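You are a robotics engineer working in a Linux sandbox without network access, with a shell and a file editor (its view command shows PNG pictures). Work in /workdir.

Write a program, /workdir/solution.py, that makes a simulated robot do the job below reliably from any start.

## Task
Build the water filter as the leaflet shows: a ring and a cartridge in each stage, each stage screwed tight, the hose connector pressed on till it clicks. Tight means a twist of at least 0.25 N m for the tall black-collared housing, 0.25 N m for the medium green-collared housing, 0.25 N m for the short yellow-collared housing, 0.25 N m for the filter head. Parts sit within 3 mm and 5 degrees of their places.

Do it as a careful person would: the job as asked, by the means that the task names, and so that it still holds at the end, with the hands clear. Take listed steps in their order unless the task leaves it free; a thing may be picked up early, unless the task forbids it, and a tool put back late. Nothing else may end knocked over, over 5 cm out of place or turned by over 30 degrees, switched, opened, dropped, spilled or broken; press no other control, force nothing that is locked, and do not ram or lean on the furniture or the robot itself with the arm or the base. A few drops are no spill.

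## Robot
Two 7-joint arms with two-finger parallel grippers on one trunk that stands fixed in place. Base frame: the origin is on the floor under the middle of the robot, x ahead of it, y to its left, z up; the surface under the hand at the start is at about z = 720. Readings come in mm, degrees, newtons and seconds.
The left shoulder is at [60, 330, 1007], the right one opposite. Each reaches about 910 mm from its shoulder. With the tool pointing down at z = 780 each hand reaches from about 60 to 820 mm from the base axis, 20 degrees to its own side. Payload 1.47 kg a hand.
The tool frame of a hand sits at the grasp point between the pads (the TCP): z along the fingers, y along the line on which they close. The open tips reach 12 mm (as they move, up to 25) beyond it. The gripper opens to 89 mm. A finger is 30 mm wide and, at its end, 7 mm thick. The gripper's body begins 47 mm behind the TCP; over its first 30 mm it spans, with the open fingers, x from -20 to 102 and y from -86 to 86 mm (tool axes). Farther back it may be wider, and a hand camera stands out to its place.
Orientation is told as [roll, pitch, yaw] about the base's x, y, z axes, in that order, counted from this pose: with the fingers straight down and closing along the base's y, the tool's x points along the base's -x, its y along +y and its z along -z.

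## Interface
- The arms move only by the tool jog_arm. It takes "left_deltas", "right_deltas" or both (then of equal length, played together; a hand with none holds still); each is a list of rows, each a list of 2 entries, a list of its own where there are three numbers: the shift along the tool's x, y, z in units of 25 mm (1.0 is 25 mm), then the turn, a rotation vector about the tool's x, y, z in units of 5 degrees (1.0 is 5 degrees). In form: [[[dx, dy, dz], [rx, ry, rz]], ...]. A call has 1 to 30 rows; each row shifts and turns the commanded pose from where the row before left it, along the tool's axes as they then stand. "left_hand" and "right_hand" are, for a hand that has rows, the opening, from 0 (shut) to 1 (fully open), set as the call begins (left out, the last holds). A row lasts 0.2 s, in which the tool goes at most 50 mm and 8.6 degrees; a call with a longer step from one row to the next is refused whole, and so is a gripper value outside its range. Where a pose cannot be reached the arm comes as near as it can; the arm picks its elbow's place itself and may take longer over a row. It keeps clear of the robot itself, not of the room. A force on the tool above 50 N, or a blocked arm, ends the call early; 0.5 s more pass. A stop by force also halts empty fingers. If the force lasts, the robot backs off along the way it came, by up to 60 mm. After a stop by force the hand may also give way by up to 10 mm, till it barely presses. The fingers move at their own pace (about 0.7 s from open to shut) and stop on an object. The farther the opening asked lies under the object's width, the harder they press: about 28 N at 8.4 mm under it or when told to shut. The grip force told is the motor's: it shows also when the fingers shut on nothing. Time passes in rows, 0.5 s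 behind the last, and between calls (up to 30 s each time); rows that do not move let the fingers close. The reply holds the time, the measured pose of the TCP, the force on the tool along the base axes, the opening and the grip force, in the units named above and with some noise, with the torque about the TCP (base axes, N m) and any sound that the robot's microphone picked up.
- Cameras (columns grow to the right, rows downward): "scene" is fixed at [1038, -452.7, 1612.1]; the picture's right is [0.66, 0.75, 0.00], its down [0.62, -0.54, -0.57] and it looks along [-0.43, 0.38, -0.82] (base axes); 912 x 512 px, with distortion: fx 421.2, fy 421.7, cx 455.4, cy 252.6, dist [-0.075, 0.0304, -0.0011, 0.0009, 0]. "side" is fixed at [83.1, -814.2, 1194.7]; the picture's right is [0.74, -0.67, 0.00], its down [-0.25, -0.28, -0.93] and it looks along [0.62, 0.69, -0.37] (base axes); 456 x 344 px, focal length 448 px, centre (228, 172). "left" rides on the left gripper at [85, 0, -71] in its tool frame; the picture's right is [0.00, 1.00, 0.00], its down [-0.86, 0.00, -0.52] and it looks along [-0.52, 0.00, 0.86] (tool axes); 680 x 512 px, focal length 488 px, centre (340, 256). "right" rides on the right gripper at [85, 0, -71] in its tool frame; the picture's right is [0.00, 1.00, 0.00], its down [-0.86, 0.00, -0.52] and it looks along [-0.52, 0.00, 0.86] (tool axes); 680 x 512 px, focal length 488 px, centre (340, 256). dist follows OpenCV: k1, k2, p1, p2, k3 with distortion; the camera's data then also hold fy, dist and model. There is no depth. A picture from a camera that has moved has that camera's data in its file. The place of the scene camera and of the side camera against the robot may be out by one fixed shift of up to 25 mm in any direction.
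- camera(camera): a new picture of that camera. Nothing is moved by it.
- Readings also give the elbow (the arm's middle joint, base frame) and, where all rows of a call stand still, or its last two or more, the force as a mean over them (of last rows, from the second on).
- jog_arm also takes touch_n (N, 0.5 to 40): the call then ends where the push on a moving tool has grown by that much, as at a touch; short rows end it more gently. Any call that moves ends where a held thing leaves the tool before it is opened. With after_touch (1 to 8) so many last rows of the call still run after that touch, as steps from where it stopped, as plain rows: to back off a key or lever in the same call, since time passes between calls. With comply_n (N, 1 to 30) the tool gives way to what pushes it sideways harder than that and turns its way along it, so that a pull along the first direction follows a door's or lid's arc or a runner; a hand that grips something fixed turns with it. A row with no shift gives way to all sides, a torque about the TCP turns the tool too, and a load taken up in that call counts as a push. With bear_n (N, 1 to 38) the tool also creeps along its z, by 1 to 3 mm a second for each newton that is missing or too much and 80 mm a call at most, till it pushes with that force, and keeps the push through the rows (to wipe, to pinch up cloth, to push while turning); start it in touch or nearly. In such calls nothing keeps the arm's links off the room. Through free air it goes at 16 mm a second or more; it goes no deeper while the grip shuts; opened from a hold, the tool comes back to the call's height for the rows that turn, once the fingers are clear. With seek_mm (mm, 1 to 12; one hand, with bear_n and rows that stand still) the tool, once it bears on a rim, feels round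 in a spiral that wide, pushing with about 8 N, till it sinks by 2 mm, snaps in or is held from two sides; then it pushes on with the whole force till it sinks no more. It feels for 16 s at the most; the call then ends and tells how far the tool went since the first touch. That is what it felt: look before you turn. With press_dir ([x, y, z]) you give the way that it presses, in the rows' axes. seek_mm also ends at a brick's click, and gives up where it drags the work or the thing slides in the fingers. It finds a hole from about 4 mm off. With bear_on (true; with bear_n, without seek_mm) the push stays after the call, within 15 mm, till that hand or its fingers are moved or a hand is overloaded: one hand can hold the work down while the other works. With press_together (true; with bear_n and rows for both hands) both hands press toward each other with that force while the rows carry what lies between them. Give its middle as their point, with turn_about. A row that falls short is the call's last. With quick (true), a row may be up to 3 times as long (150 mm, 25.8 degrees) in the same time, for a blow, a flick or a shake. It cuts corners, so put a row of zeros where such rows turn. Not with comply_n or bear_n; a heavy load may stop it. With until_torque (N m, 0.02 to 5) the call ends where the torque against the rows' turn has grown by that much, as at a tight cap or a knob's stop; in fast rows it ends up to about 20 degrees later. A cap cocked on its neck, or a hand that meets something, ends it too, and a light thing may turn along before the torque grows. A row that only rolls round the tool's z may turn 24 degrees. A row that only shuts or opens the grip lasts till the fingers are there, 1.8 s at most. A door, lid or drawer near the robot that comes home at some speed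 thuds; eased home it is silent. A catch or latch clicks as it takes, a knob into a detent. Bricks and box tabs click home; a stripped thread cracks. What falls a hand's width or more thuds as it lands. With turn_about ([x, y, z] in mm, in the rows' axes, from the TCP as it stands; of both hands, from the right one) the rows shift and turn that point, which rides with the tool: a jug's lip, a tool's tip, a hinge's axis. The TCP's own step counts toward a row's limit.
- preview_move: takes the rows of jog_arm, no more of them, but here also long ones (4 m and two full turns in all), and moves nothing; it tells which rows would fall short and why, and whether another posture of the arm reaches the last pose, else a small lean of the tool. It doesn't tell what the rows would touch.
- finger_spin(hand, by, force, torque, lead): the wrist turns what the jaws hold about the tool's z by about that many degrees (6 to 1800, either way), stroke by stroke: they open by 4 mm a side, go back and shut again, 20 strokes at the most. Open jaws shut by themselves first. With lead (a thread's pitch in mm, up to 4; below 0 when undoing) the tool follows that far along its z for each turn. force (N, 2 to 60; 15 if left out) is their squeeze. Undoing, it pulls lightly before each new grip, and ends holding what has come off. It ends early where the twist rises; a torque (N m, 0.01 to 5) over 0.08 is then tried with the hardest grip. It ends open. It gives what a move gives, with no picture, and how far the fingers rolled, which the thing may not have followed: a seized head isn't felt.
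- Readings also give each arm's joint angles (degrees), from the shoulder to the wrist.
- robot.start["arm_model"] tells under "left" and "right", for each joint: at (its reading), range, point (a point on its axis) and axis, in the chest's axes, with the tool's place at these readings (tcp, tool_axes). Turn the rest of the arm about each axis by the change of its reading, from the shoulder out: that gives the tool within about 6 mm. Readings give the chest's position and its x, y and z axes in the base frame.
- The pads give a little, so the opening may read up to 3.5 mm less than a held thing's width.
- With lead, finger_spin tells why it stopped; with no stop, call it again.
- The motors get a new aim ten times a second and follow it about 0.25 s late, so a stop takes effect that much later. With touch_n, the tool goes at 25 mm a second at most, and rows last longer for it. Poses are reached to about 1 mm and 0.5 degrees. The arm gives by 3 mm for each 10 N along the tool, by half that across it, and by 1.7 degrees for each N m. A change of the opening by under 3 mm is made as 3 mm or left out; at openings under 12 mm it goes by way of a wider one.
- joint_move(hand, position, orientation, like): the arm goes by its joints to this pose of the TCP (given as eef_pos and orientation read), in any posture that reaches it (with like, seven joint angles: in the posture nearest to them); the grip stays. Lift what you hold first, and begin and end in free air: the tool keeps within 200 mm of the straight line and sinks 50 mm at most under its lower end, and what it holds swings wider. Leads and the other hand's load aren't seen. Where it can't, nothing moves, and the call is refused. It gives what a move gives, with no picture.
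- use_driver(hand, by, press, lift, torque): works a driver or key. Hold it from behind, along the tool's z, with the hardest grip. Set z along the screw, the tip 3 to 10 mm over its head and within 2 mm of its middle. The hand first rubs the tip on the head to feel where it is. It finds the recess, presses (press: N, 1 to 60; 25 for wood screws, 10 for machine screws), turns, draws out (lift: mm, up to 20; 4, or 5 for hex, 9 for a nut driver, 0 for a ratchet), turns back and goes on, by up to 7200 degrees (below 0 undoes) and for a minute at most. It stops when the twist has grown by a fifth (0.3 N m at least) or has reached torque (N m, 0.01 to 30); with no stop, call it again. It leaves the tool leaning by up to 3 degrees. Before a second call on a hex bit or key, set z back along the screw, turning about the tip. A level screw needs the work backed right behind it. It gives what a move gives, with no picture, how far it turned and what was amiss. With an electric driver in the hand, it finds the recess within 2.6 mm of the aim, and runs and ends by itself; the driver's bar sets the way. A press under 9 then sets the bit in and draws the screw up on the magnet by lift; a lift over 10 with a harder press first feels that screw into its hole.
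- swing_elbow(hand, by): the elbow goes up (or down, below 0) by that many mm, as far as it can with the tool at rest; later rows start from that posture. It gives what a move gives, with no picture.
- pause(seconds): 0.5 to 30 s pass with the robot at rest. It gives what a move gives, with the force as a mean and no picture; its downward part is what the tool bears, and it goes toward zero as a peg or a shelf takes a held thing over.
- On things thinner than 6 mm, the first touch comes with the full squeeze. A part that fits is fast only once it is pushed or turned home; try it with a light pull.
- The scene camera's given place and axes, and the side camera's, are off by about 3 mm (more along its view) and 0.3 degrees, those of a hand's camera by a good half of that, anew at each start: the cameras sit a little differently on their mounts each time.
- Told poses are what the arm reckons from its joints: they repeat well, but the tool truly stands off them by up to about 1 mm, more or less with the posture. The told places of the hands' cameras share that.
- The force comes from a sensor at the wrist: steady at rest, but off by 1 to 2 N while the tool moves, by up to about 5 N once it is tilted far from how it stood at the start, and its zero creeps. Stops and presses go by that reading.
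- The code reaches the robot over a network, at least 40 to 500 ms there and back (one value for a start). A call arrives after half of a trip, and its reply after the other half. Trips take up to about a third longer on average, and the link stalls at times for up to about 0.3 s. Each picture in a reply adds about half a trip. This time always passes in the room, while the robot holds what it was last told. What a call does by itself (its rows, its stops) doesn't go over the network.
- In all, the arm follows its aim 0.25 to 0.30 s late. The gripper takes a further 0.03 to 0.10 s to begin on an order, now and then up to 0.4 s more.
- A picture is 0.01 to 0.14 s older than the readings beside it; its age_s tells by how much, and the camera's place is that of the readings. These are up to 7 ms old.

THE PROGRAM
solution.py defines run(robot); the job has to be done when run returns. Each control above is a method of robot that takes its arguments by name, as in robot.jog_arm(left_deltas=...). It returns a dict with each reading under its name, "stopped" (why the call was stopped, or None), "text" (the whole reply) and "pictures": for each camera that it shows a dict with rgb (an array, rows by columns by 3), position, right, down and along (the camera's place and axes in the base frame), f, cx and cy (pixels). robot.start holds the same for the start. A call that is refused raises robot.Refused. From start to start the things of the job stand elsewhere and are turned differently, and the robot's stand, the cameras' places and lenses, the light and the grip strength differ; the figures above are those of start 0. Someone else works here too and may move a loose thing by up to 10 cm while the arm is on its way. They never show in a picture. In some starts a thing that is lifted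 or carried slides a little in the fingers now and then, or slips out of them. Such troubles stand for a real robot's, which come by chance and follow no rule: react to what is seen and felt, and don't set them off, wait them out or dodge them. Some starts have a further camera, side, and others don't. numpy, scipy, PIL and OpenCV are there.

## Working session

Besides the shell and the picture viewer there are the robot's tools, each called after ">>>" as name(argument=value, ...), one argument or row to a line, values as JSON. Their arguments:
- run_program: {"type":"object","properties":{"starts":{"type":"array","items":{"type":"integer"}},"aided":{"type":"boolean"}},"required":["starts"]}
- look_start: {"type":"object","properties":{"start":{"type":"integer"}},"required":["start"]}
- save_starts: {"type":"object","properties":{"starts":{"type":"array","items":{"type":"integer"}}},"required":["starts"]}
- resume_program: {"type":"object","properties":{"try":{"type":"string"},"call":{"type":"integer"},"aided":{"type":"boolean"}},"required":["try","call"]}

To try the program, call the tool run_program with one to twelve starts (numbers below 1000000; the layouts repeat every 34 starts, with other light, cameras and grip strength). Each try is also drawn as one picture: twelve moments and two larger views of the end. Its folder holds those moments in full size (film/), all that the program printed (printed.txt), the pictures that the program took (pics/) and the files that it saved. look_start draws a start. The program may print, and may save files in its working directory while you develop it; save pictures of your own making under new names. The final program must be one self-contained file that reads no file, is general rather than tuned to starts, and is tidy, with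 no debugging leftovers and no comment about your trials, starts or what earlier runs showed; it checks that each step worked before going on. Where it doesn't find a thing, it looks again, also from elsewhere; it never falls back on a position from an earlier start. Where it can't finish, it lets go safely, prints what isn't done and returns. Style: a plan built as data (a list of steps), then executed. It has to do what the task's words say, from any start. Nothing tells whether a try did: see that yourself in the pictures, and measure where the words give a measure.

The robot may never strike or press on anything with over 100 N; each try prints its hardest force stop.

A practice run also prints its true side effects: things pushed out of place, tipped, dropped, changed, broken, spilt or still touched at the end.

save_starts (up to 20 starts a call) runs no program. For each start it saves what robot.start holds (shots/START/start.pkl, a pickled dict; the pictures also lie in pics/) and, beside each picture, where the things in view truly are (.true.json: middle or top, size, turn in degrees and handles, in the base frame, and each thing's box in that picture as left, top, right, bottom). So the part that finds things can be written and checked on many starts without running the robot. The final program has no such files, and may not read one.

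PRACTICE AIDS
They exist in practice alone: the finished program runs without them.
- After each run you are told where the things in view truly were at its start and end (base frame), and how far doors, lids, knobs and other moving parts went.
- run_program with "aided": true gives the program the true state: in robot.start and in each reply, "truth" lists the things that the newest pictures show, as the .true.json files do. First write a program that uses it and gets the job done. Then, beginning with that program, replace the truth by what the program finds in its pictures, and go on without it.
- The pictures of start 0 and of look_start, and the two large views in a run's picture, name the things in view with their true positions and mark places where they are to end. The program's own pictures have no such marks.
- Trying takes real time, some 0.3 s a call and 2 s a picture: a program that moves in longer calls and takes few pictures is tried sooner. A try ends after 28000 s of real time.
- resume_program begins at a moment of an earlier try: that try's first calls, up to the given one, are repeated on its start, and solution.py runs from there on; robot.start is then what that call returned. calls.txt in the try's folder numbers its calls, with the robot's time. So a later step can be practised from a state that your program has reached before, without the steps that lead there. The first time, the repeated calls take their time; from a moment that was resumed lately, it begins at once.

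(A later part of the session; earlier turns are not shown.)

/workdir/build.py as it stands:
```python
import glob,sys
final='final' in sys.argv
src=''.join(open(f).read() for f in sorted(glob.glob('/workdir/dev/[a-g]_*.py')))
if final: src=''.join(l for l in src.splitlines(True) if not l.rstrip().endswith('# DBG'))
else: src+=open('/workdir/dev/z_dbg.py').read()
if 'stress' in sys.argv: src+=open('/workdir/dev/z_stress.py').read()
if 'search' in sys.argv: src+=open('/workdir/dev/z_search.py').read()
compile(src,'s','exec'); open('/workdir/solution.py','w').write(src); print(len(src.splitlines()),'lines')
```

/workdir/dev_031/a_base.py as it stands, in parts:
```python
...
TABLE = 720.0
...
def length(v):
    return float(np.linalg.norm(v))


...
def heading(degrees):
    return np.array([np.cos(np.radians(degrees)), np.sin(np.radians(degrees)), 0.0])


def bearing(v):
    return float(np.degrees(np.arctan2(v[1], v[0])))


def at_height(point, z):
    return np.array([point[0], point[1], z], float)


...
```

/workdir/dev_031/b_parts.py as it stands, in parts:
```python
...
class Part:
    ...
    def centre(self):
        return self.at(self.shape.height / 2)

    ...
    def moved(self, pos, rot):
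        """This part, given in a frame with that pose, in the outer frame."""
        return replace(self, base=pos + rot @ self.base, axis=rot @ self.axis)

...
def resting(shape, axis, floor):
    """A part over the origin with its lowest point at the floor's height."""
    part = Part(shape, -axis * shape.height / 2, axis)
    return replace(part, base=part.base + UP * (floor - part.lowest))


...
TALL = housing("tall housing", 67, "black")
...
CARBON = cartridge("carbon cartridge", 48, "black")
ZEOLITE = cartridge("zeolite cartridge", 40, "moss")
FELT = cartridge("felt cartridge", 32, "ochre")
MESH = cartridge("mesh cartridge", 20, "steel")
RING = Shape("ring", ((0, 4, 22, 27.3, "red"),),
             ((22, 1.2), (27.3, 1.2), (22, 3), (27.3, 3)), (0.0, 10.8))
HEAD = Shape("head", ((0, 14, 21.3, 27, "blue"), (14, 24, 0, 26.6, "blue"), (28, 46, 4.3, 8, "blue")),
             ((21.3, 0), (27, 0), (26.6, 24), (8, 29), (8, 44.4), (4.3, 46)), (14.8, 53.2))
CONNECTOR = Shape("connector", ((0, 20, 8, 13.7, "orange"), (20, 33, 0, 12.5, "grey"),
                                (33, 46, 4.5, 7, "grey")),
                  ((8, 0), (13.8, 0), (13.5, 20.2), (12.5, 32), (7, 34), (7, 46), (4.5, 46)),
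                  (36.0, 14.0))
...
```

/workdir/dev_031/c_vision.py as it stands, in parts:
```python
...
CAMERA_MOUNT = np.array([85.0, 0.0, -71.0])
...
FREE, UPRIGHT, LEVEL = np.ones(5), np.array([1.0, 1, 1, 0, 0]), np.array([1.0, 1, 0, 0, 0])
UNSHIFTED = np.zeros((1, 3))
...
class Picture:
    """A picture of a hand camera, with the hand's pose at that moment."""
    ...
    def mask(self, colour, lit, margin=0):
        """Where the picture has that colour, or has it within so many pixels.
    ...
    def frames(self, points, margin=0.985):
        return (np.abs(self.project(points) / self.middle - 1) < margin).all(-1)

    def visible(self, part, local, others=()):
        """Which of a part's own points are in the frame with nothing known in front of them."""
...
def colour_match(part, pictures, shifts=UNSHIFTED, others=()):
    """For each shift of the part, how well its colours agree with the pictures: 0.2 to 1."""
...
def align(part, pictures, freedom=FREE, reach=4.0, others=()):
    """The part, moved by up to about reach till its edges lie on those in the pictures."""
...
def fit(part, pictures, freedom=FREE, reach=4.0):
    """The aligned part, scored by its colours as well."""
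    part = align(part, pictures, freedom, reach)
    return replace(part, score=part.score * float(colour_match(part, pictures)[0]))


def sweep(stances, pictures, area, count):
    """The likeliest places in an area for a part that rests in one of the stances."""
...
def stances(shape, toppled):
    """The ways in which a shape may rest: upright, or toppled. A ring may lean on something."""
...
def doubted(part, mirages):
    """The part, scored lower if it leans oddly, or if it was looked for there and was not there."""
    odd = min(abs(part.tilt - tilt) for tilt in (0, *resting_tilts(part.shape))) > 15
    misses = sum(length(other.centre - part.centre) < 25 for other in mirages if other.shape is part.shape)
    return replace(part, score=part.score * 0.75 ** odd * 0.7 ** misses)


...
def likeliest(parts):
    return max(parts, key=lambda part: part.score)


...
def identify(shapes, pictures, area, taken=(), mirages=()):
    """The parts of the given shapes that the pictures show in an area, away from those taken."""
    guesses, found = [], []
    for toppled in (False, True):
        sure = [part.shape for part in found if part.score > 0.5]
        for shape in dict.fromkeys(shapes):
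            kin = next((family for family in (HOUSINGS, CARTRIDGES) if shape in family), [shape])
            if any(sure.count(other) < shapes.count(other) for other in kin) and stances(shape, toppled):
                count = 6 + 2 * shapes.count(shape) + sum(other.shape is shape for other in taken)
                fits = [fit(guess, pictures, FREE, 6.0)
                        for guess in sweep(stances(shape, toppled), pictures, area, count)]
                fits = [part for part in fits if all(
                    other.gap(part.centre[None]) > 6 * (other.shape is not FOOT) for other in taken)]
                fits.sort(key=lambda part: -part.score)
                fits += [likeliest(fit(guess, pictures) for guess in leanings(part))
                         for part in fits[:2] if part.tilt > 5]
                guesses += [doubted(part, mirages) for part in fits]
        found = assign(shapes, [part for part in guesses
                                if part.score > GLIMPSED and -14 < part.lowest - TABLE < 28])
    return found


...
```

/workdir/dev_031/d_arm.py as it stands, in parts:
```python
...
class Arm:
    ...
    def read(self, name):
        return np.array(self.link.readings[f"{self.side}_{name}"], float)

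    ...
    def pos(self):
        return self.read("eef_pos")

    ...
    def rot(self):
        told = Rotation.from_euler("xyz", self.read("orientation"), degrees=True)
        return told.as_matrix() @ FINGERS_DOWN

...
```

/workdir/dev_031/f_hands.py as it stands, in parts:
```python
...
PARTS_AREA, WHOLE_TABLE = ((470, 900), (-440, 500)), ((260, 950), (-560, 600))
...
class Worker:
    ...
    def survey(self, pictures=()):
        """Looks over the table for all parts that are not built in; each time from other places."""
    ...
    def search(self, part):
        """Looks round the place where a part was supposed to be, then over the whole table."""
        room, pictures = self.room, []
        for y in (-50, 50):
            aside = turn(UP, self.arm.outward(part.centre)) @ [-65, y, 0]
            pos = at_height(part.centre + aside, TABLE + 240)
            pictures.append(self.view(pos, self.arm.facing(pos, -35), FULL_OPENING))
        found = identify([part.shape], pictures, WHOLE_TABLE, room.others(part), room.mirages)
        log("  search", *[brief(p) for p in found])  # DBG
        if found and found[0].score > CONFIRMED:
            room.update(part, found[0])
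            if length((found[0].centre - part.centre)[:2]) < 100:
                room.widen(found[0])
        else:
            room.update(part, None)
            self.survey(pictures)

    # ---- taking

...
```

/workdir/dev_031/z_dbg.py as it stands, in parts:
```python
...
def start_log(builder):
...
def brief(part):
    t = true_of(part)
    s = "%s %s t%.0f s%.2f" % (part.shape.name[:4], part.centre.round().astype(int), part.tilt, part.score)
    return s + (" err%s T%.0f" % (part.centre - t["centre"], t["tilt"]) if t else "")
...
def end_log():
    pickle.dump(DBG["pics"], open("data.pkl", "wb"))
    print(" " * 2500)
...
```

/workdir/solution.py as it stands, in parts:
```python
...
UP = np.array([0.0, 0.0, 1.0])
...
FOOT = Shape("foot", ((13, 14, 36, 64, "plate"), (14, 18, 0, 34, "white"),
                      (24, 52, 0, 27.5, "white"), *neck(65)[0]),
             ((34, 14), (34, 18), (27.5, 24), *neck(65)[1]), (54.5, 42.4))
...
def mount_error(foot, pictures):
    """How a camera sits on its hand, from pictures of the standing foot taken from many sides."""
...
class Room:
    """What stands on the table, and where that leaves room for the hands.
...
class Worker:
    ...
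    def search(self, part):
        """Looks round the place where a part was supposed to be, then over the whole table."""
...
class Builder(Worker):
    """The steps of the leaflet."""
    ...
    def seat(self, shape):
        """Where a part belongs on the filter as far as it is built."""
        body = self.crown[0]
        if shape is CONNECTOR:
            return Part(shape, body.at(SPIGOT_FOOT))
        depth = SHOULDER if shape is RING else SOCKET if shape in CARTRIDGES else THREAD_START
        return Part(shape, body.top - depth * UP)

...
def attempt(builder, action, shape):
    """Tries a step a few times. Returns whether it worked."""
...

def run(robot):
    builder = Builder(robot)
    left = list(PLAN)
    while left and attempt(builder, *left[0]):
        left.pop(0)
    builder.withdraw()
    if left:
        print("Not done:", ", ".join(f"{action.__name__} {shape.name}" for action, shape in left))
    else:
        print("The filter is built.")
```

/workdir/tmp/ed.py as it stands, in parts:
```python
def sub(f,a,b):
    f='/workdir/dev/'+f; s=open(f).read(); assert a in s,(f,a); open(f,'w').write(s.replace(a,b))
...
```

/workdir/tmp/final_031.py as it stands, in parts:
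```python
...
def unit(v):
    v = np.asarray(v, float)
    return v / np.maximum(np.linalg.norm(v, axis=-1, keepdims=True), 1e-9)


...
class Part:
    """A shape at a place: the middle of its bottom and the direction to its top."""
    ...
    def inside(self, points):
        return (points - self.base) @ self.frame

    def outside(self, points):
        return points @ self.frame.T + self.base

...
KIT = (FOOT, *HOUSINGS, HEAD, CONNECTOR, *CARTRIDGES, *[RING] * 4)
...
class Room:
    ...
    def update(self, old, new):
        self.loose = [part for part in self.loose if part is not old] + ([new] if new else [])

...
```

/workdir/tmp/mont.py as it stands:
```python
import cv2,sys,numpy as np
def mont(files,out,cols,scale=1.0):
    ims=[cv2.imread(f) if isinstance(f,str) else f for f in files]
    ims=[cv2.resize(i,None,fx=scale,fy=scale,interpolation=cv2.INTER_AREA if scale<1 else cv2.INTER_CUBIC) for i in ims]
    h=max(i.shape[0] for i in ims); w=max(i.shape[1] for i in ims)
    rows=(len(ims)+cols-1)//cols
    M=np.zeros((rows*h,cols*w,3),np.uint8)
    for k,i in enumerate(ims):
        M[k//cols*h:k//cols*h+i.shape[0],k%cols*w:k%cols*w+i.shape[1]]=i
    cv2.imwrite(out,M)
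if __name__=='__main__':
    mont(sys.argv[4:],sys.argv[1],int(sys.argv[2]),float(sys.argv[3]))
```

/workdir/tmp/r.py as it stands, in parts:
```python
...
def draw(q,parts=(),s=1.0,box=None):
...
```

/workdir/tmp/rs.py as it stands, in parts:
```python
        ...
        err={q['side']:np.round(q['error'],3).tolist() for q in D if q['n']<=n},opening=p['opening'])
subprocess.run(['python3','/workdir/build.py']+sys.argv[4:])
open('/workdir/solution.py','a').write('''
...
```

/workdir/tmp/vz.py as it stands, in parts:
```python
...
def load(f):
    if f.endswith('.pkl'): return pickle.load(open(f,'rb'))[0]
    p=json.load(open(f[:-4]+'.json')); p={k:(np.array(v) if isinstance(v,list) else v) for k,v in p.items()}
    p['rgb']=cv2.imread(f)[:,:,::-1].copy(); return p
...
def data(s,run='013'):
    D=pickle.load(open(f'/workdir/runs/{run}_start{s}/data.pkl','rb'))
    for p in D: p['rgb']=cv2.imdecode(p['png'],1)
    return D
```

```bash
cd /workdir && ls runs/031_start114/pics | grep png | sed -n 1,8p; python3 - <<'EOF'
import glob,json,numpy as np
from PIL import Image, ImageDraw
R='/workdir/runs/031_start114'
calls=[l.split() for l in open(R+'/calls.txt')]
cams=[(int(c[0]),float(c[1])) for c in calls if c[-1]=='camera']
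fs=sorted((f for f in glob.glob(R+'/pics/*.png') if '/000_' not in f),key=lambda p:int(p.split('/')[-1].split('_')[0]))
print(len(cams),len(fs))
idx=[i for i,c in enumerate(cams) if 284<=c[0]<=400][:42]
W,H=226,170
sheet=Image.new('RGB',(7*W,6*H))
for k,i in enumerate(idx):
    im=Image.open(fs[i]).convert('RGB').resize((W,H)); j=json.load(open(fs[i][:-3]+'json'))
    ImageDraw.Draw(im).text((2,2),'%d %s %s'%(cams[i][0],fs[i].split('/')[-1][:-4],np.round(j['position']).astype(int)),fill=(255,0,0)); sheet.paste(im,(k%7*W,k//7*H))
sheet.save('/workdir/tmp/v.png')
EOF
```

```text
000_left.png
000_right.png
000_scene.png
000_side.png
007_left.png
010_left.png
012_left.png
018_right.png
326 326
```

View /workdir/tmp/v.png

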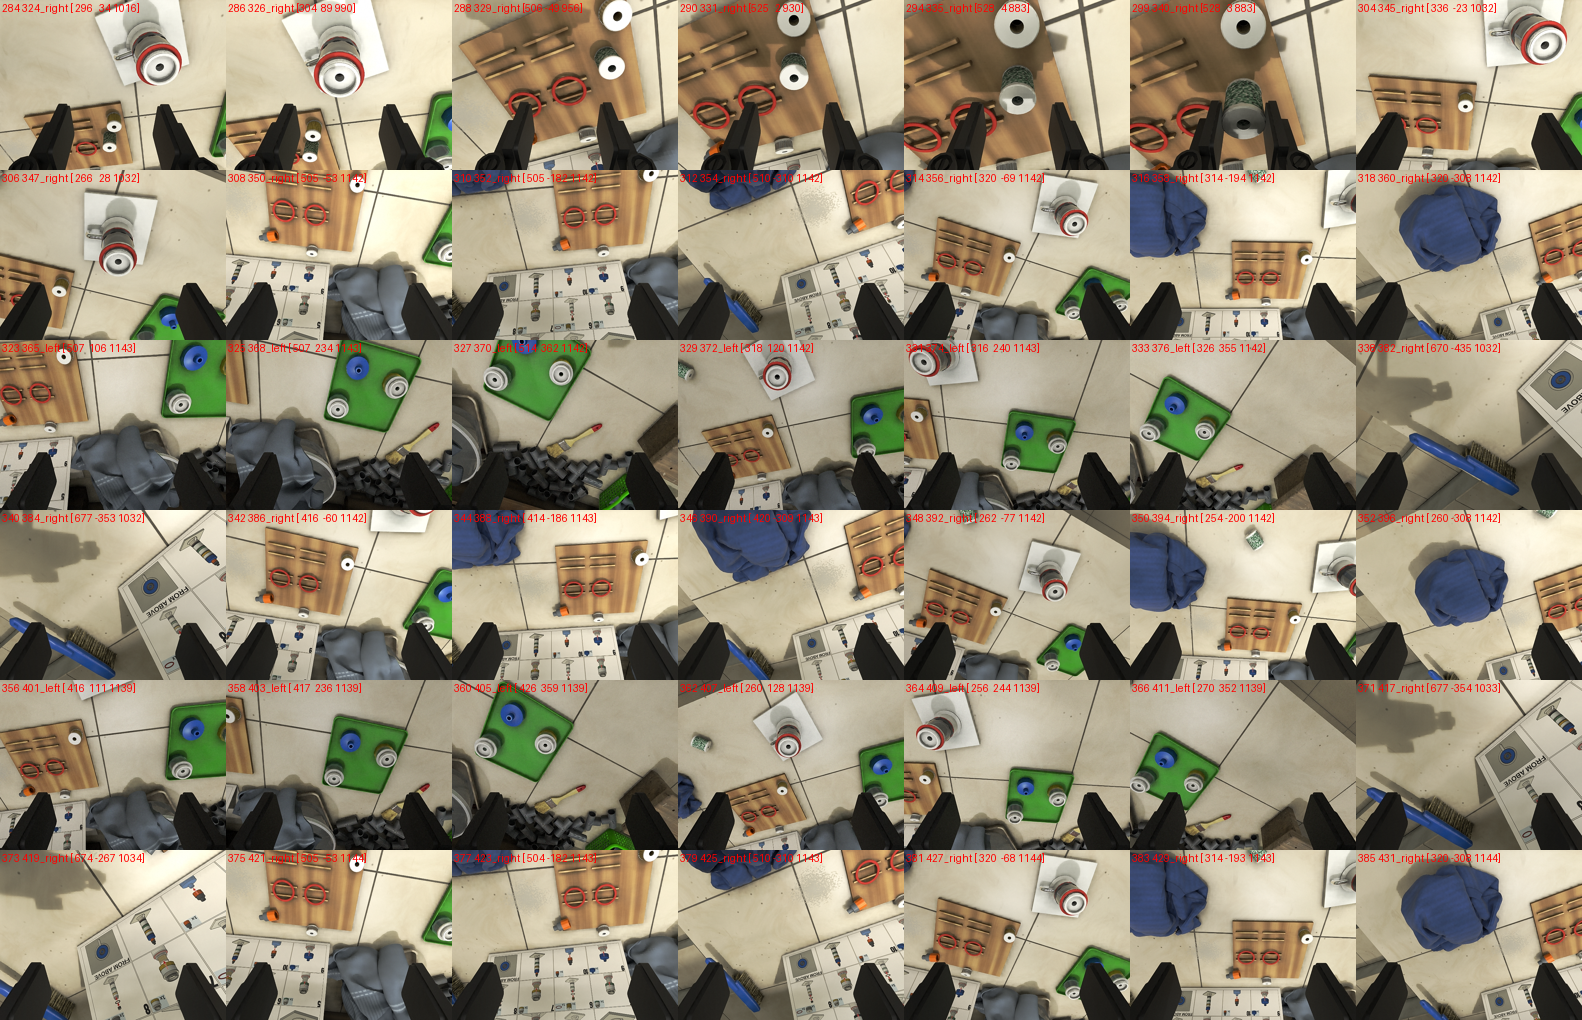

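```bash
cd /workdir && cat > tmp/u.py <<'EOF'
"""pictures of a run without data.pkl"""
import json
exec(open('/workdir/tmp/r.py').read())
MT=np.array([[0,1,0],[-.8565,0,-.5162],[-.5162,0,.8565]])
def pics(run):
    R=glob.glob(f'/workdir/runs/{run}*')[0]
    cams=[int(l.split()[0]) for l in open(R+'/calls.txt') if l.split()[-1]=='camera']
    fs=sorted((f for f in glob.glob(R+'/pics/*.png') if '/000_' not in f),key=lambda p:int(p.split('/')[-1].split('_')[0]))
    return dict(zip(cams,fs))
def Q(f,opening=89):
    j={k:np.array(v) if isinstance(v,list) else v for k,v in json.load(open(f[:-3]+'json')).items()}
    j['rgb']=cv2.imread(f)[:,:,::-1].copy()
    A=np.array([j[k] for k in('right','down','along')]); rot=Rotation.from_matrix(A.T@MT).as_matrix()
    return Picture(j,j['position']-rot@CAMERA_MOUNT,rot,opening,np.zeros(6))
def B(p): return '%s %s t%.0f s%.2f low %.0f'%(p.shape.name[:4],p.centre.round(),p.tilt,p.score,p.lowest)
EOF
cat > tmp/x.py <<'EOF'
exec(open('/workdir/tmp/u.py').read())
F=pics('031_start114')
for lo,hi in((308,333),(338,366)):
    ps=[Q(f) for n,f in F.items() if lo<=n<=hi]
    print(lo,len(ps),'->',[B(p) for p in identify([ZEOLITE],ps,WHOLE_TABLE)])
    for t in(False,True):
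        for g in sweep(stances(ZEOLITE,t),ps,WHOLE_TABLE,8): print('  ',t,B(g),'|',B(fit(g,ps,FREE,6.0)))
    print('  near:')
    for g in sweep(stances(ZEOLITE,True),ps,((300,420),(-220,-90)),3):
        a=align(g,ps,FREE,6.0); print('  ',B(g),'|',B(a),colour_match(a,ps))
q=Q(F[350]); q2=Q(F[362])
for q_,c in((q,None),(q2,None)):
    pass
EOF
export OMP_NUM_THREADS=1 OPENBLAS_NUM_THREADS=1; time python3 tmp/x.py
```

```text
308 12 -> ['zeol [599. 398. 744.] t3 s0.40 low 724']
   False zeol [599. 397. 745.] t0 s0.29 low 725 | zeol [599. 398. 744.] t3 s0.40 low 724
   False zeol [683. 268. 745.] t0 s0.24 low 725 | zeol [684. 262. 738.] t9 s0.29 low 716
   False zeol [551.  -5. 745.] t0 s0.17 low 725 | zeol [549.  -6. 746.] t2 s0.28 low 726
   False zeol [ 875. -488.  745.] t0 s0.16 low 725 | zeol [ 851. -475.  772.] t9 s0.31 low 750
   False zeol [302.  25. 745.] t0 s0.13 low 725 | zeol [302.  23. 748.] t12 s0.19 low 725
   False zeol [293.  67. 745.] t0 s0.12 low 725 | zeol [298.  67. 749.] t9 s0.12 low 727
   False zeol [875. 367. 745.] t0 s0.12 low 725 | zeol [877. 367. 742.] t23 s0.16 low 717
   False zeol [ 887. -485.  745.] t0 s0.11 low 725 | zeol [ 870. -483.  753.] t13 s0.18 low 730
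   True zeol [ 827. -377.  741.] t90 s0.25 low 725 | zeol [ 822. -373.  746.] t85 s0.32 low 728
   True zeol [ 824. -365.  741.] t90 s0.24 low 725 | zeol [ 821. -365.  747.] t98 s0.25 low 728
   True zeol [602. 403. 741.] t90 s0.19 low 725 | zeol [603. 411. 746.] t108 s0.20 low 724
   True zeol [302.  28. 741.] t90 s0.18 low 725 | zeol [303.  30. 742.] t93 s0.23 low 725
   True zeol [290.  79. 741.] t90 s0.18 low 725 | zeol [293.  72. 752.] t92 s0.21 low 735
   True zeol [293.  70. 741.] t90 s0.18 low 725 | zeol [295.  60. 746.] t90 s0.25 low 730
   True zeol [ 878. -488.  741.] t90 s0.15 low 725 | zeol [ 877. -487.  744.] t83 s0.21 low 726
   True zeol [ 845. -434.  741.] t90 s0.15 low 725 | zeol [ 823. -427.  746.] t89 s0.18 low 729
  near:
   zeol [ 342. -163.  741.] t90 s0.14 low 725 | zeol [ 343. -157.  746.] t91 s0.26 low 729 [0.8]
   zeol [ 351. -148.  741.] t90 s0.10 low 725 | zeol [ 351. -149.  742.] t96 s0.22 low 724 [0.88]
338 14 -> ['zeol [599. 397. 745.] t1 s0.39 low 725']
   False zeol [599. 397. 745.] t0 s0.30 low 725 | zeol [599. 397. 745.] t1 s0.39 low 725
   False zeol [674. 271. 745.] t0 s0.23 low 725 | zeol [666. 276. 742.] t14 s0.30 low 719
   False zeol [551.  -5. 745.] t0 s0.18 low 725 | zeol [548.  -6. 745.] t3 s0.27 low 725
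   False zeol [ 875. -485.  745.] t0 s0.13 low 725 | zeol [ 876. -485.  742.] t10 s0.17 low 720
   False zeol [ 887. -494.  745.] t0 s0.13 low 725 | zeol [ 891. -495.  742.] t17 s0.18 low 718
   False zeol [ 833. -395.  745.] t0 s0.12 low 725 | zeol [ 829. -398.  751.] t5 s0.13 low 731
   False zeol [752. -92. 745.] t0 s0.10 low 725 | zeol [752. -94. 740.] t18 s0.15 low 716
   False zeol [ 329. -434.  745.] t0 s0.10 low 725 | zeol [ 330. -434.  740.] t9 s0.11 low 717
   True zeol [611. 403. 741.] t90 s0.21 low 725 | zeol [607. 397. 755.] t116 s0.28 low 732
   True zeol [ 827. -377.  741.] t90 s0.20 low 725 | zeol [ 826. -378.  742.] t94 s0.18 low 725
   True zeol [ 860. -236.  741.] t90 s0.20 low 725 | zeol [ 855. -227.  758.] t102 s0.23 low 738
   True zeol [ 827. -365.  741.] t90 s0.18 low 725 | zeol [ 821. -363.  747.] t93 s0.32 low 730
   True zeol [ 341. -158.  741.] t90 s0.17 low 725 | zeol [ 342. -158.  731.] t93 s0.32 low 714
   True zeol [ 329. -347.  741.] t90 s0.16 low 725 | zeol [ 332. -345.  730.] t95 s0.28 low 712
   True zeol [578. 454. 741.] t90 s0.16 low 725 | zeol [586. 457. 732.] t132 s0.20 low 707
   True zeol [ 836. -236.  741.] t90 s0.16 low 725 | zeol [ 816. -226.  742.] t94 s0.29 low 724
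  near:
   zeol [ 342. -160.  741.] t90 s0.22 low 725 | zeol [ 342. -159.  734.] t100 s0.34 low 715 [0.91]
real	1m3.589s
user	1m1.715s
sys	0m0.355s
```

```bash
cd /workdir && cat > tmp/x.py <<'EOF'
exec(open('/workdir/tmp/u.py').read())
F=pics('031_start114'); ims=[]
c=np.array([342,-159,736.])
for n,f in F.items():
    if not 300<n<800: continue
    q=Q(f)
    if not q.frames(c,0.93): continue
    best=likeliest([align(resting(ZEOLITE,heading(y),TABLE).moved(at_height(c,0),np.eye(3)),[q],LEVEL,8.0) for y in range(0,180,10)])
    best=align(best,[q],FREE,1.5)
    print(n,f.split('/')[-1],q.eye.round(),B(best),'yaw %.0f'%bearing(best.axis),colour_match(best,[q]))
    if len(ims)<24:
        h=int(34*488/length(c-q.eye)); 
        im=draw(q,[best],110/h,(c,h)); im=cv2.resize(im,(220,220)); cv2.putText(im,str(n),(2,14),0,.5,(0,0,255)); ims.append(im)
ims+=[ims[0]*0]*(-len(ims)%6)
cv2.imwrite('/workdir/tmp/v.png',np.vstack([np.hstack(ims[i:i+6]) for i in range(0,len(ims),6)]))
EOF
export OMP_NUM_THREADS=1 OPENBLAS_NUM_THREADS=1; time python3 tmp/x.py
```

```text
350 394_right.png [ 254. -200. 1142.] zeol [ 341. -159.  740.] t78 s0.55 low 720 yaw 44 [0.69]
362 407_left.png [ 260.  128. 1139.] zeol [ 348. -163.  730.] t92 s0.50 low 713 yaw 43 [0.68]
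416 464_right.png [ 254. -198. 1145.] zeol [ 341. -159.  741.] t79 s0.56 low 721 yaw 44 [0.66]
428 477_left.png [ 260.  128. 1139.] zeol [ 348. -164.  729.] t93 s0.52 low 711 yaw 42 [0.68]
484 536_right.png [ 254. -198. 1147.] zeol [ 341. -159.  740.] t78 s0.52 low 720 yaw 43 [0.67]
496 548_left.png [ 260.  128. 1139.] zeol [ 348. -162.  731.] t93 s0.54 low 714 yaw 44 [0.69]
550 604_right.png [ 254. -197. 1148.] zeol [ 341. -159.  740.] t78 s0.54 low 720 yaw 44 [0.67]
562 617_left.png [ 261.  128. 1139.] zeol [ 348. -163.  730.] t93 s0.47 low 713 yaw 42 [0.69]
619 676_right.png [ 254. -199. 1143.] zeol [ 341. -159.  740.] t81 s0.54 low 721 yaw 44 [0.69]
631 688_left.png [ 260.  128. 1139.] zeol [ 348. -164.  729.] t93 s0.48 low 712 yaw 42 [0.67]
675 734_left.png [ 236.  124. 1029.] zeol [ 347. -169.  729.] t92 s0.47 low 712 yaw 42 [0.67]
677 736_left.png [ 289.  185. 1029.] zeol [ 348. -168.  730.] t90 s0.51 low 714 yaw 44 [0.91]
681 740_right.png [393. -47. 913.] zeol [ 345. -161.  740.] t89 s0.76 low 723 yaw 43 [0.82]
683 742_right.png [428. -89. 886.] zeol [ 345. -161.  740.] t89 s0.77 low 724 yaw 43 [0.92]
688 747_right.png [418. -89. 842.] zeol [ 345. -161.  740.] t89 s0.84 low 724 yaw 43 [0.95]
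693 752_right.png [414. -93. 841.] zeol [ 335. -170.  739.] t94 s0.20 low 721 yaw 117 [0.68]
695 754_right.png [354. -46. 838.] zeol [ 342. -161.  735.] t88 s0.16 low 718 yaw 1 [0.66]
704 763_right.png [ 383. -311.  869.] zeol [ 341. -159.  736.] t96 s0.14 low 718 yaw 0 [0.43]
706 765_right.png [ 429. -287.  848.] zeol [ 353. -157.  733.] t89 s0.15 low 717 yaw 165 [0.54]
711 770_right.png [ 418. -270.  802.] zeol [ 354. -161.  736.] t90 s0.15 low 720 yaw -0 [0.57]
716 776_right.png [ 411. -258.  806.] zeol [ 354. -163.  742.] t102 s0.20 low 722 yaw 125 [0.69]
719 779_right.png [ 413. -158.  887.] zeol [ 330. -166.  736.] t89 s0.10 low 719 yaw 63 [0.34]
728 788_right.png [ 276. -147.  942.] zeol [ 351. -147.  733.] t75 s0.11 low 712 yaw 14 [0.64]
730 790_right.png [ 303. -100.  916.] zeol [ 342. -166.  742.] t88 s0.15 low 725 yaw 60 [0.69]
735 795_right.png [304. -99. 875.] zeol [ 349. -167.  732.] t101 s0.09 low 713 yaw 51 [0.69]
740 800_right.png [304. -99. 874.] zeol [ 349. -161.  737.] t96 s0.10 low 719 yaw 52 [0.69]
752 812_right.png [ 295.   34. 1042.] zeol [ 348. -155.  737.] t94 s0.04 low 720 yaw -8 [0.68]
771 832_left.png [ 395.  118. 1033.] zeol [ 330. -155.  737.] t93 s0.20 low 721 yaw 168 [0.69]
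781 842_left.png [ 346.  167. 1063.] zeol [ 333. -155.  736.] t85 s0.01 low 718 yaw 76 [0.41]
783 844_left.png [ 400.  159. 1039.] zeol [ 345. -152.  736.] t88 s0.02 low 719 yaw 146 [0.33]
785 846_left.png [ 346.  166. 1063.] zeol [ 331. -149.  738.] t94 s0.03 low 720 yaw 137 [0.41]
787 848_left.png [ 400.  160. 1038.] zeol [ 328. -152.  735.] t88 s0.02 low 718 yaw 120 [0.41]
real	0m11.640s
user	0m9.946s
sys	0m0.453s
```

View /workdir/tmp/v.png

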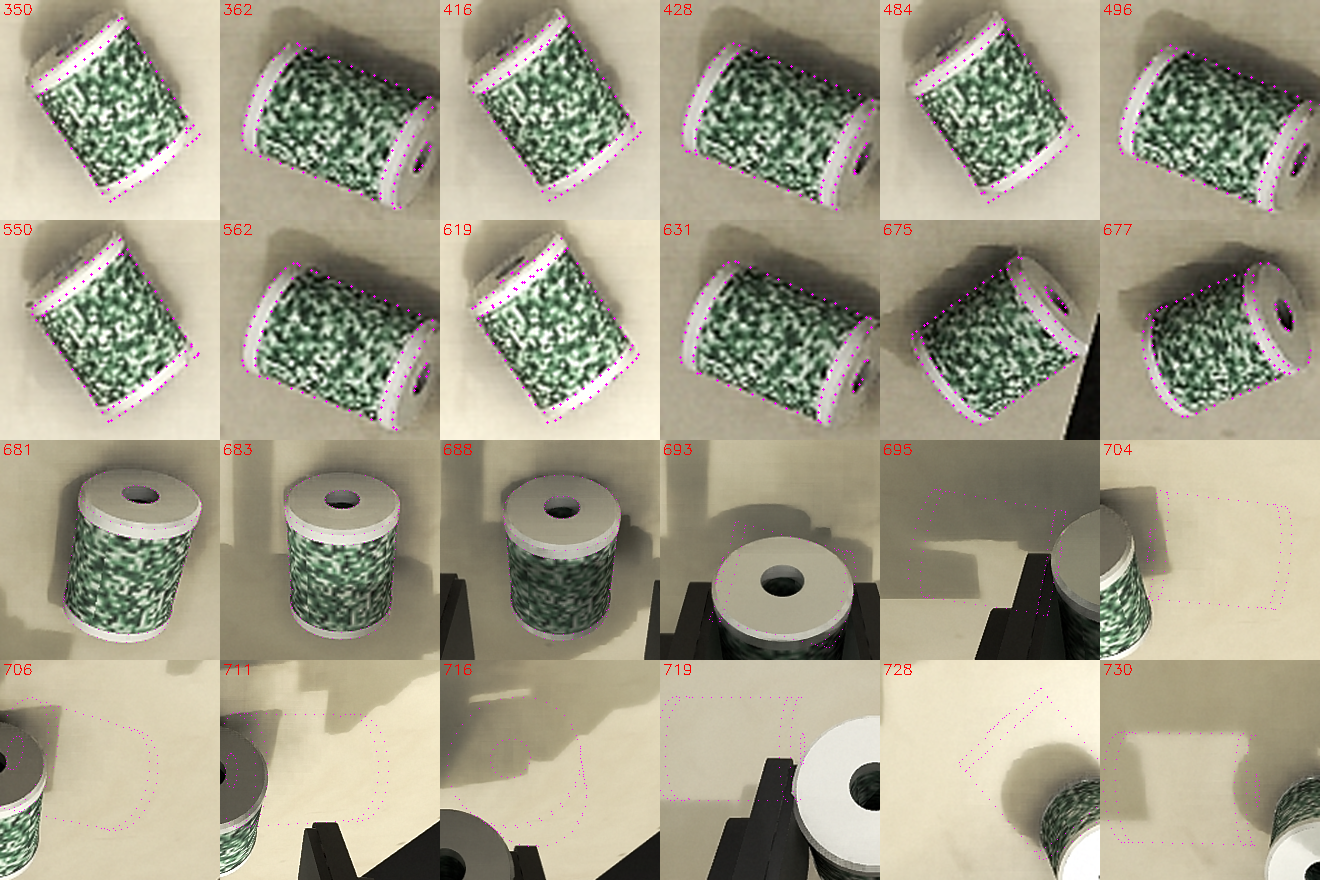

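```bash
cd /workdir && cat > tmp/x.py <<'EOF'
exec(open('/workdir/tmp/u.py').read())
F=pics('031_start114')
for n,f in F.items():
    if 300<n<690:
        q=Q(f)
        if q.eye[2]<1100:
            a=q.axes[2]; print(n,f.split('_')[-1][:-4],'tcp',q.pos.round(),'looks at',(q.eye+a*(736-q.eye[2])/a[2]).round()[:2])
EOF
python3 tmp/x.py; cat dev/z_search.py; ls tmp/*.py | tr '\n' ' '
```

```text
304 right tcp [420. -13. 961.] looks at [513.  -3.]
306 right tcp [347.  54. 961.] looks at [436.  83.]
338 right tcp [ 725. -500.  961.] looks at [ 785. -571.]
340 right tcp [ 741. -409.  961.] looks at [ 810. -471.]
371 right tcp [ 740. -411.  962.] looks at [ 810. -473.]
373 right tcp [ 745. -314.  963.] looks at [ 823. -366.]
404 right tcp [ 738. -420.  963.] looks at [ 808. -484.]
406 right tcp [ 745. -323.  963.] looks at [ 823. -376.]
437 right tcp [ 739. -421.  964.] looks at [ 809. -487.]
439 right tcp [ 745. -324.  964.] looks at [ 824. -378.]
472 right tcp [ 738. -420.  965.] looks at [ 809. -485.]
474 right tcp [ 745. -323.  965.] looks at [ 824. -377.]
505 right tcp [ 738. -421.  966.] looks at [ 807. -486.]
507 right tcp [ 745. -323.  966.] looks at [ 823. -378.]
538 right tcp [ 738. -420.  967.] looks at [ 810. -485.]
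540 right tcp [ 744. -322.  967.] looks at [ 824. -378.]
571 right tcp [ 739. -412.  968.] looks at [ 812. -478.]
573 right tcp [ 743. -314.  968.] looks at [ 825. -368.]
607 right tcp [ 739. -419.  960.] looks at [ 806. -481.]
609 right tcp [ 745. -322.  960.] looks at [ 821. -374.]
640 right tcp [ 739. -413.  962.] looks at [ 809. -476.]
642 right tcp [ 744. -316.  961.] looks at [ 821. -368.]
670 left tcp [230.  56. 847.] looks at [351.  87.]
672 left tcp [254.   6. 825.] looks at [337.  27.]
675 left tcp [228.  39. 958.] looks at [220. -51.]
677 left tcp [307. 102. 958.] looks at [325.  12.]
681 right tcp [ 322. -111.  858.] looks at [ 276. -146.]
683 right tcp [ 356. -152.  831.] looks at [ 328. -173.]
688 right tcp [ 348. -156.  787.] looks at [ 351. -153.]
import random
_hover, _down, TESTED = Builder.hover, Builder.look_down_on, set()
def _test_search(self, tag):
    rnd = DBG.setdefault("rnd", random.Random(int(self.link.robot.start["left_eef_pos"][0] * 10)))
    key = tag, len(self.room.stack)
    if key in TESTED: return
    TESTED.add(key)
    if rnd.random() > 0.3: return
    top = tower(self.room.stack).top
    self.view(top + 170 * UP, self.arm.facing(top))
    stack, d = self.room.stack, rnd.uniform(40, 100) * heading(rnd.uniform(0, 360))
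    self.room.stack = [p.moved(d, np.eye(3)) for p in stack]
    try:
        self.search_filter()
        log("  search TEST", key, d, "err", self.room.stack[0].base - stack[0].base)
    except Trouble as t:
        log("  search TEST", key, d, "FAILED", t)
    self.room.stack = stack
def _h(self, shape):
    _test_search(self, "h")
    return _hover(self, shape)
def _d(self, part):
    _test_search(self, "d")
    return _down(self, part)
Builder.hover, Builder.look_down_on = _h, _d
tmp/a.py tmp/b.py tmp/ba.py tmp/cor.py tmp/cs.py tmp/e.py tmp/ed.py tmp/final_031.py tmp/fs.py tmp/fs2.py tmp/fs3.py tmp/ft.py tmp/g.py tmp/id.py tmp/k1.py tmp/leaf.py tmp/lib.py tmp/lint.py tmp/mf.py tmp/mock.py tmp/mont.py tmp/r.py tmp/rg.py tmp/rs.py tmp/sib.py tmp/slips.py tmp/sum.py tmp/sum2.py tmp/sv.py tmp/sv2.py tmp/sv3.py tmp/t1.py tmp/t_ring.py tmp/u.py tmp/v.py tmp/v1.py tmp/v2.py tmp/v3.py tmp/vz.py tmp/w.py tmp/x.py 
```

```bash
cd /workdir && cat > tmp/e.py <<'EOF'
exec(open('/workdir/tmp/ed.py').read())
sub('f_hands.py','''            room.update(part, None)
            self.survey(pictures)
''','''            room.update(part, None)
            room.mirages.append(part)
            self.survey(pictures)
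''')
sub('c_vision.py','count = 6 + 2 * shapes.count(shape) + sum(other.shape is shape for other in taken)','count = 6 + 2 * shapes.count(shape) + len(taken) + len(mirages)')
EOF
python3 tmp/e.py
cat > tmp/x.py <<'EOF'
exec(open('/workdir/tmp/u.py').read())
import pickle
F=pics('031_start114'); ns=list(F)
first=identify(list(KIT),[Q(F[n]) for n in ns[:6]],PARTS_AREA)
for p in first: print(B(p))
for n in ns[6:40]:
    q=Q(F[n]); print(n,F[n].split('_')[-1][:-4],q.pos.round(),end=' | ')
pickle.dump([(p.shape.name,p.base,p.axis) for p in first],open('/workdir/tmp/first114.pkl','wb'))
print()
z=Part(ZEOLITE,np.array([345,-161,740.])-20*heading(43),heading(43))
for n in (350,362,675,677,681):
    q=Q(F[n]); a=align(z,[q],FREE,3.0); pts,nor,col=ZEOLITE.skin
    sh=((unit(a.inside(q.eye)-pts)*nor).sum(1)>.3)&q.visible(a,pts)
    for c in('moss','white'):
        P_=a.outside(pts[sh&(col==c)]); h=q.read(q.hsv,P_,UNSHIFTED)[0]
        print(n,c,len(P_),'%.2f'%q.read(q.mask(c,True),P_,UNSHIFTED).mean(),'hsv10/50/90',np.percentile(h,[10,50,90],axis=0).T.round(2).tolist())
EOF
export OMP_NUM_THREADS=1 OPENBLAS_NUM_THREADS=1; time python3 tmp/x.py
```

```text
foot [644. 122. 747.] t0 s0.70 low 715
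tall [686. 384. 753.] t1 s0.93 low 720
medi [678. 269. 753.] t0 s0.75 low 723
shor [600. 398. 745.] t1 s0.92 low 719
head [579. 295. 742.] t0 s0.73 low 719
conn [ 709. -211.  749.] t90 s0.54 low 735
carb [700. -14. 751.] t5 s0.82 low 727
zeol [604. -26. 756.] t2 s0.63 low 736
felt [548.  -7. 752.] t1 s0.47 low 736
mesh [744. -93. 740.] t27 s0.42 low 723
ring [ 639. -170.  746.] t2 s0.54 low 744
ring [637. -93. 746.] t3 s0.58 low 744
ring [ 561. -172.  747.] t1 s0.66 low 745
ring [559. -95. 746.] t2 s0.57 low 744
20 left [589. 121. 889.] | 22 left [643. 121. 864.] | 26 left [643. 117. 825.] | 34 left [463. 119. 891.] | 36 left [518. 119. 867.] | 41 left [519. 123. 826.] | 49 left [393. 177. 893.] | 51 left [393. 123. 868.] | 56 left [389. 129. 825.] | 64 left [388. 129. 891.] | 66 left [388.  75. 867.] | 68 left [386.  73. 843.] | 70 left [385.  72. 923.] | 72 left [386.  72. 843.] | 74 left [385.  72. 924.] | 76 left [386.  73. 843.] | 81 right [389.  76. 846.] | 83 right [389.  76. 927.] | 85 right [388.  76. 847.] | 87 right [389.  75. 927.] | 89 right [389.  75. 847.] | 91 right [ 559. -128.  865.] | 93 right [559. -73. 840.] | 98 right [ 562. -118.  791.] | 104 right [ 562. -119.  788.] | 106 right [431.  91. 825.] | 116 right [379.  21. 885.] | 118 right [388.  75. 860.] | 120 right [657. -59. 860.] | 122 right [703. -27. 837.] | 127 right [699. -24. 797.] | 132 right [698. -19. 797.] | 134 right [450. -83. 787.] | 143 right [ 413. -125.  877.] | 
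350 moss 24 0.92 hsv10/50/90 [[89.85, 111.03, 122.26], [0.1, 0.18, 0.22], [0.44, 0.56, 0.89]]Traceback (most recent call last):
  File "/workdir/tmp/x.py", line 15, in <module>
    P_=a.outside(pts[sh&(col==c)]); h=q.read(q.hsv,P_,UNSHIFTED)[0]
                                      ~~~~~~^^^^^^^^^^^^^^^^^^^^
  File "SRC", line 394, in read
cv2.error: OpenCV(4.12.0) /io/opencv/modules/imgproc/src/imgwarp.cpp:1703: error: (-215:Assertion failed) !_map1.empty() in function 'remap'


real	0m34.722s
user	0m34.230s
sys	0m0.261s
```

```bash
cd /workdir && cat > tmp/e.py <<'EOF'
exec(open('/workdir/tmp/ed.py').read())
sub('f_hands.py','''            room.update(part, None)
            room.mirages.append(part)
            self.survey(pictures)
''','''            room.update(part, None)
            self.survey(pictures)
''')
sub('f_hands.py','''        log("  search", *[brief(p) for p in found])  # DBG
''','''        log("  search", *[brief(p) for p in found])  # DBG
        room.mirages.append(part)
''')
sub('c_vision.py','or if it was looked for there and was not there.','or if it was sought there in vain before.')
EOF
python3 tmp/e.py
cat > tmp/x.py <<'EOF'
exec(open('/workdir/tmp/u.py').read())
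F=pics('031_start114')
for a,b in((338,340),(371,373),(404,406),(571,573),(675,677)):
    ps=[Q(F[a]),Q(F[b])]
    print(a,[[B(p) for p in identify([s],ps,WHOLE_TABLE)] for s in (ZEOLITE,CARBON,FELT,MESH,CONNECTOR,HEAD,RING,TALL)])
EOF
export OMP_NUM_THREADS=1 OPENBLAS_NUM_THREADS=1; time python3 tmp/x.py; grep -n "^ *30[0-9] " runs/031_start114/calls.txt
```

```text
338 [['zeol [ 932. -358.  737.] t91 s0.33 low 720'], [], [], ['mesh [ 825. -354.  737.] t99 s0.34 low 719'], [], [], [], ['tall [ 835. -325.  761.] t90 s0.23 low 733']]
371 [['zeol [ 825. -362.  740.] t90 s0.28 low 724'], ['carb [ 816. -397.  758.] t93 s0.23 low 741'], [], ['mesh [ 823. -349.  738.] t78 s0.32 low 720'], [], [], [], ['tall [ 839. -323.  765.] t91 s0.26 low 737']]
404 [['zeol [ 826. -362.  738.] t89 s0.28 low 722'], [], [], ['mesh [ 805. -304.  737.] t113 s0.28 low 718'], [], [], [], ['tall [ 836. -376.  745.] t87 s0.23 low 716']]
571 [['zeol [ 826. -362.  739.] t90 s0.29 low 723'], ['carb [ 817. -399.  757.] t94 s0.22 low 740'], [], ['mesh [ 825. -352.  735.] t91 s0.33 low 719'], [], ['head [ 845. -395.  759.] t125 s0.23 low 737'], [], ['tall [ 835. -325.  738.] t91 s0.24 low 710']]
675 [['zeol [ 348. -169.  729.] t89 s0.55 low 713'], ['carb [424.  47. 776.] t38 s0.27 low 747'], ['felt [560. -11. 739.] t2 s0.83 low 723'], ['mesh [557.  -9. 747.] t1 s0.36 low 737'], [], [], [], ['tall [404.  59. 770.] t10 s0.29 low 732']]
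300:300 613.9 s jog_arm
301:301 615.3 s jog_arm
302:302 617.1 s jog_arm
303:303 619.1 s jog_arm
304:304 619.4 s camera
305:305 621.6 s jog_arm
306:306 621.9 s camera
307:307 627.3 s jog_arm
308:308 627.5 s camera
309:309 630.2 s jog_arm
real	0m43.939s
user	0m43.533s
sys	0m0.327s
```

```bash
cd /workdir && cat > tmp/x.py <<'EOF'
exec(open('/workdir/tmp/u.py').read())
import pickle,subprocess
F=pics('031_start114'); first=pickle.load(open('/workdir/tmp/first114.pkl','rb'))
foot=Part(FOOT,np.array([389,75,720.]))
err={s:mount_error(foot,[Q(F[n]) for n in ns]).round(3).tolist() for s,ns in(('left',(68,70,72,74,76)),('right',(81,83,85,87,89)))}
print(err)
first=[(n,b.round(2).tolist(),a.round(4).tolist()) for n,b,a in first]
loose=[q for q in first if q[0][:4] in('medi','shor','head','conn','felt','mesh') or q[0]=='ring' and q[1][0]>600]
subprocess.run(['python3','/workdir/build.py'])
open('/workdir/solution.py','a').write('''
def run(robot):
    b=Builder(robot); start_log(b); SH={s.name:s for s in KIT}; U=lambda q:Part(SH[q[0]],np.array(q[1]),unit(q[2]),0.8)
    b.room=Room([U(q) for q in %r]); b.room.loose=[U(q) for q in %r]; b.surveys=1; b.arm=b.arms[1]
    for a in b.arms: a.camera_error=np.array(%r[a.side])
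    b.room.stack=[Part(FOOT,np.array([389,75,720.]))]
    for s in (RING,CARBON,TALL):
        p=b.seat(s); b.room.stack.append(replace(p,base=p.base-6*UP) if s is TALL else p)
    b.room.stack.append(b.seat(RING))
    lost=Part(ZEOLITE,b.arm.pos-80*UP); b.room.update(None,lost)
    try:
        b.search(lost)
        print(attempt(b,Builder.put,ZEOLITE))
    finally: end_log()
'''%(first,loose,err))
EOF
export OMP_NUM_THREADS=1 OPENBLAS_NUM_THREADS=1; python3 tmp/x.py
```

```text
2003 lines
{'left': [2.921, -1.258, -3.867, 0.133, -0.041, 0.058], 'right': [-1.845, -0.037, 3.798, 0.274, -0.118, -0.004]}
```

>>> resume_program(
  try="031_start114",
  call=302,
  aided=true,
)

```text
start 114: the program ran to its end; ended at 1031 s after 182 calls; force stops 0; side effects: none; picture: runs/032_start114/film.png
truly, at the start (base frame, mm): filter foot middle [641.0, 119.0, 752.0], turned 12.0 degrees; sealing ring middle [564.0, -96.0, 739.0], turned -88.0 degrees; carbon cartridge middle [697.0, -17.0, 753.0], turned -88.0 degrees; sealing ring middle [566.0, -174.0, 739.0], turned -88.0 degrees; zeolite cartridge middle [609.0, -27.0, 749.0], turned -29.0 degrees; sealing ring middle [642.0, -94.0, 739.0], turned -88.0 degrees; felt cartridge middle [553.0, -7.0, 745.0], turned 109.0 degrees; sealing ring middle [644.0, -172.0, 739.0], turned -88.0 degrees; mesh cartridge middle [748.0, -94.0, 736.0], turned 5.0 degrees; tall black-collared housing middle [683.0, 380.0, 757.0], turned -92.0 degrees; medium green-collared housing middle [678.0, 265.0, 753.0], turned 58.0 degrees; short yellow-collared housing middle [597.0, 394.0, 749.0], turned -45.0 degrees; filter head middle [576.0, 292.0, 747.0], turned -92.0 degrees; hose connector middle [715.0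, -213.0, 743.0], turned -70.0 degrees; green housing tray middle [629.0, 336.0, 728.0], turned -92.0 degrees; cartridge board middle [630.0, -99.0, 728.0], turned -88.0 degrees
truly, at the end (base frame, mm): filter foot middle [389.0, 75.0, 752.0], turned 13.0 degrees; sealing ring middle [389.0, 75.0, 774.0], turned 87.0 degrees; carbon cartridge middle [388.0, 74.0, 801.0], turned -35.0 degrees; sealing ring middle [389.0, 74.0, 831.0], turned -62.0 degrees; zeolite cartridge middle [389.0, 74.0, 854.0], turned -106.0 degrees; sealing ring middle [642.0, -93.0, 739.0], turned -89.0 degrees; felt cartridge middle [554.0, -7.0, 745.0], turned 109.0 degrees; sealing ring middle [644.0, -171.0, 739.0], turned -89.0 degrees; mesh cartridge middle [748.0, -94.0, 736.0], turned 5.0 degrees; tall black-collared housing middle [389.0, 75.0, 809.0], turned -149.0 degrees; medium green-collared housing middle [678.0, 265.0, 753.0], turned 58.0 degrees; short yellow-collared housing middle [597.0, 394.0, 749.0], turned -45.0 degrees; filter head middle [576.0, 292.0, 747.0], turned -92.0 degrees; hose connector middle [718.0, -212.0, 743.0], turned 19.0 degrees; cartridge board middle [630.0, -99.0, 728.0], turned -89.0 degrees; green housing tray middle [629.0, 336.0, 728.0], turned -92.0 degrees
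```

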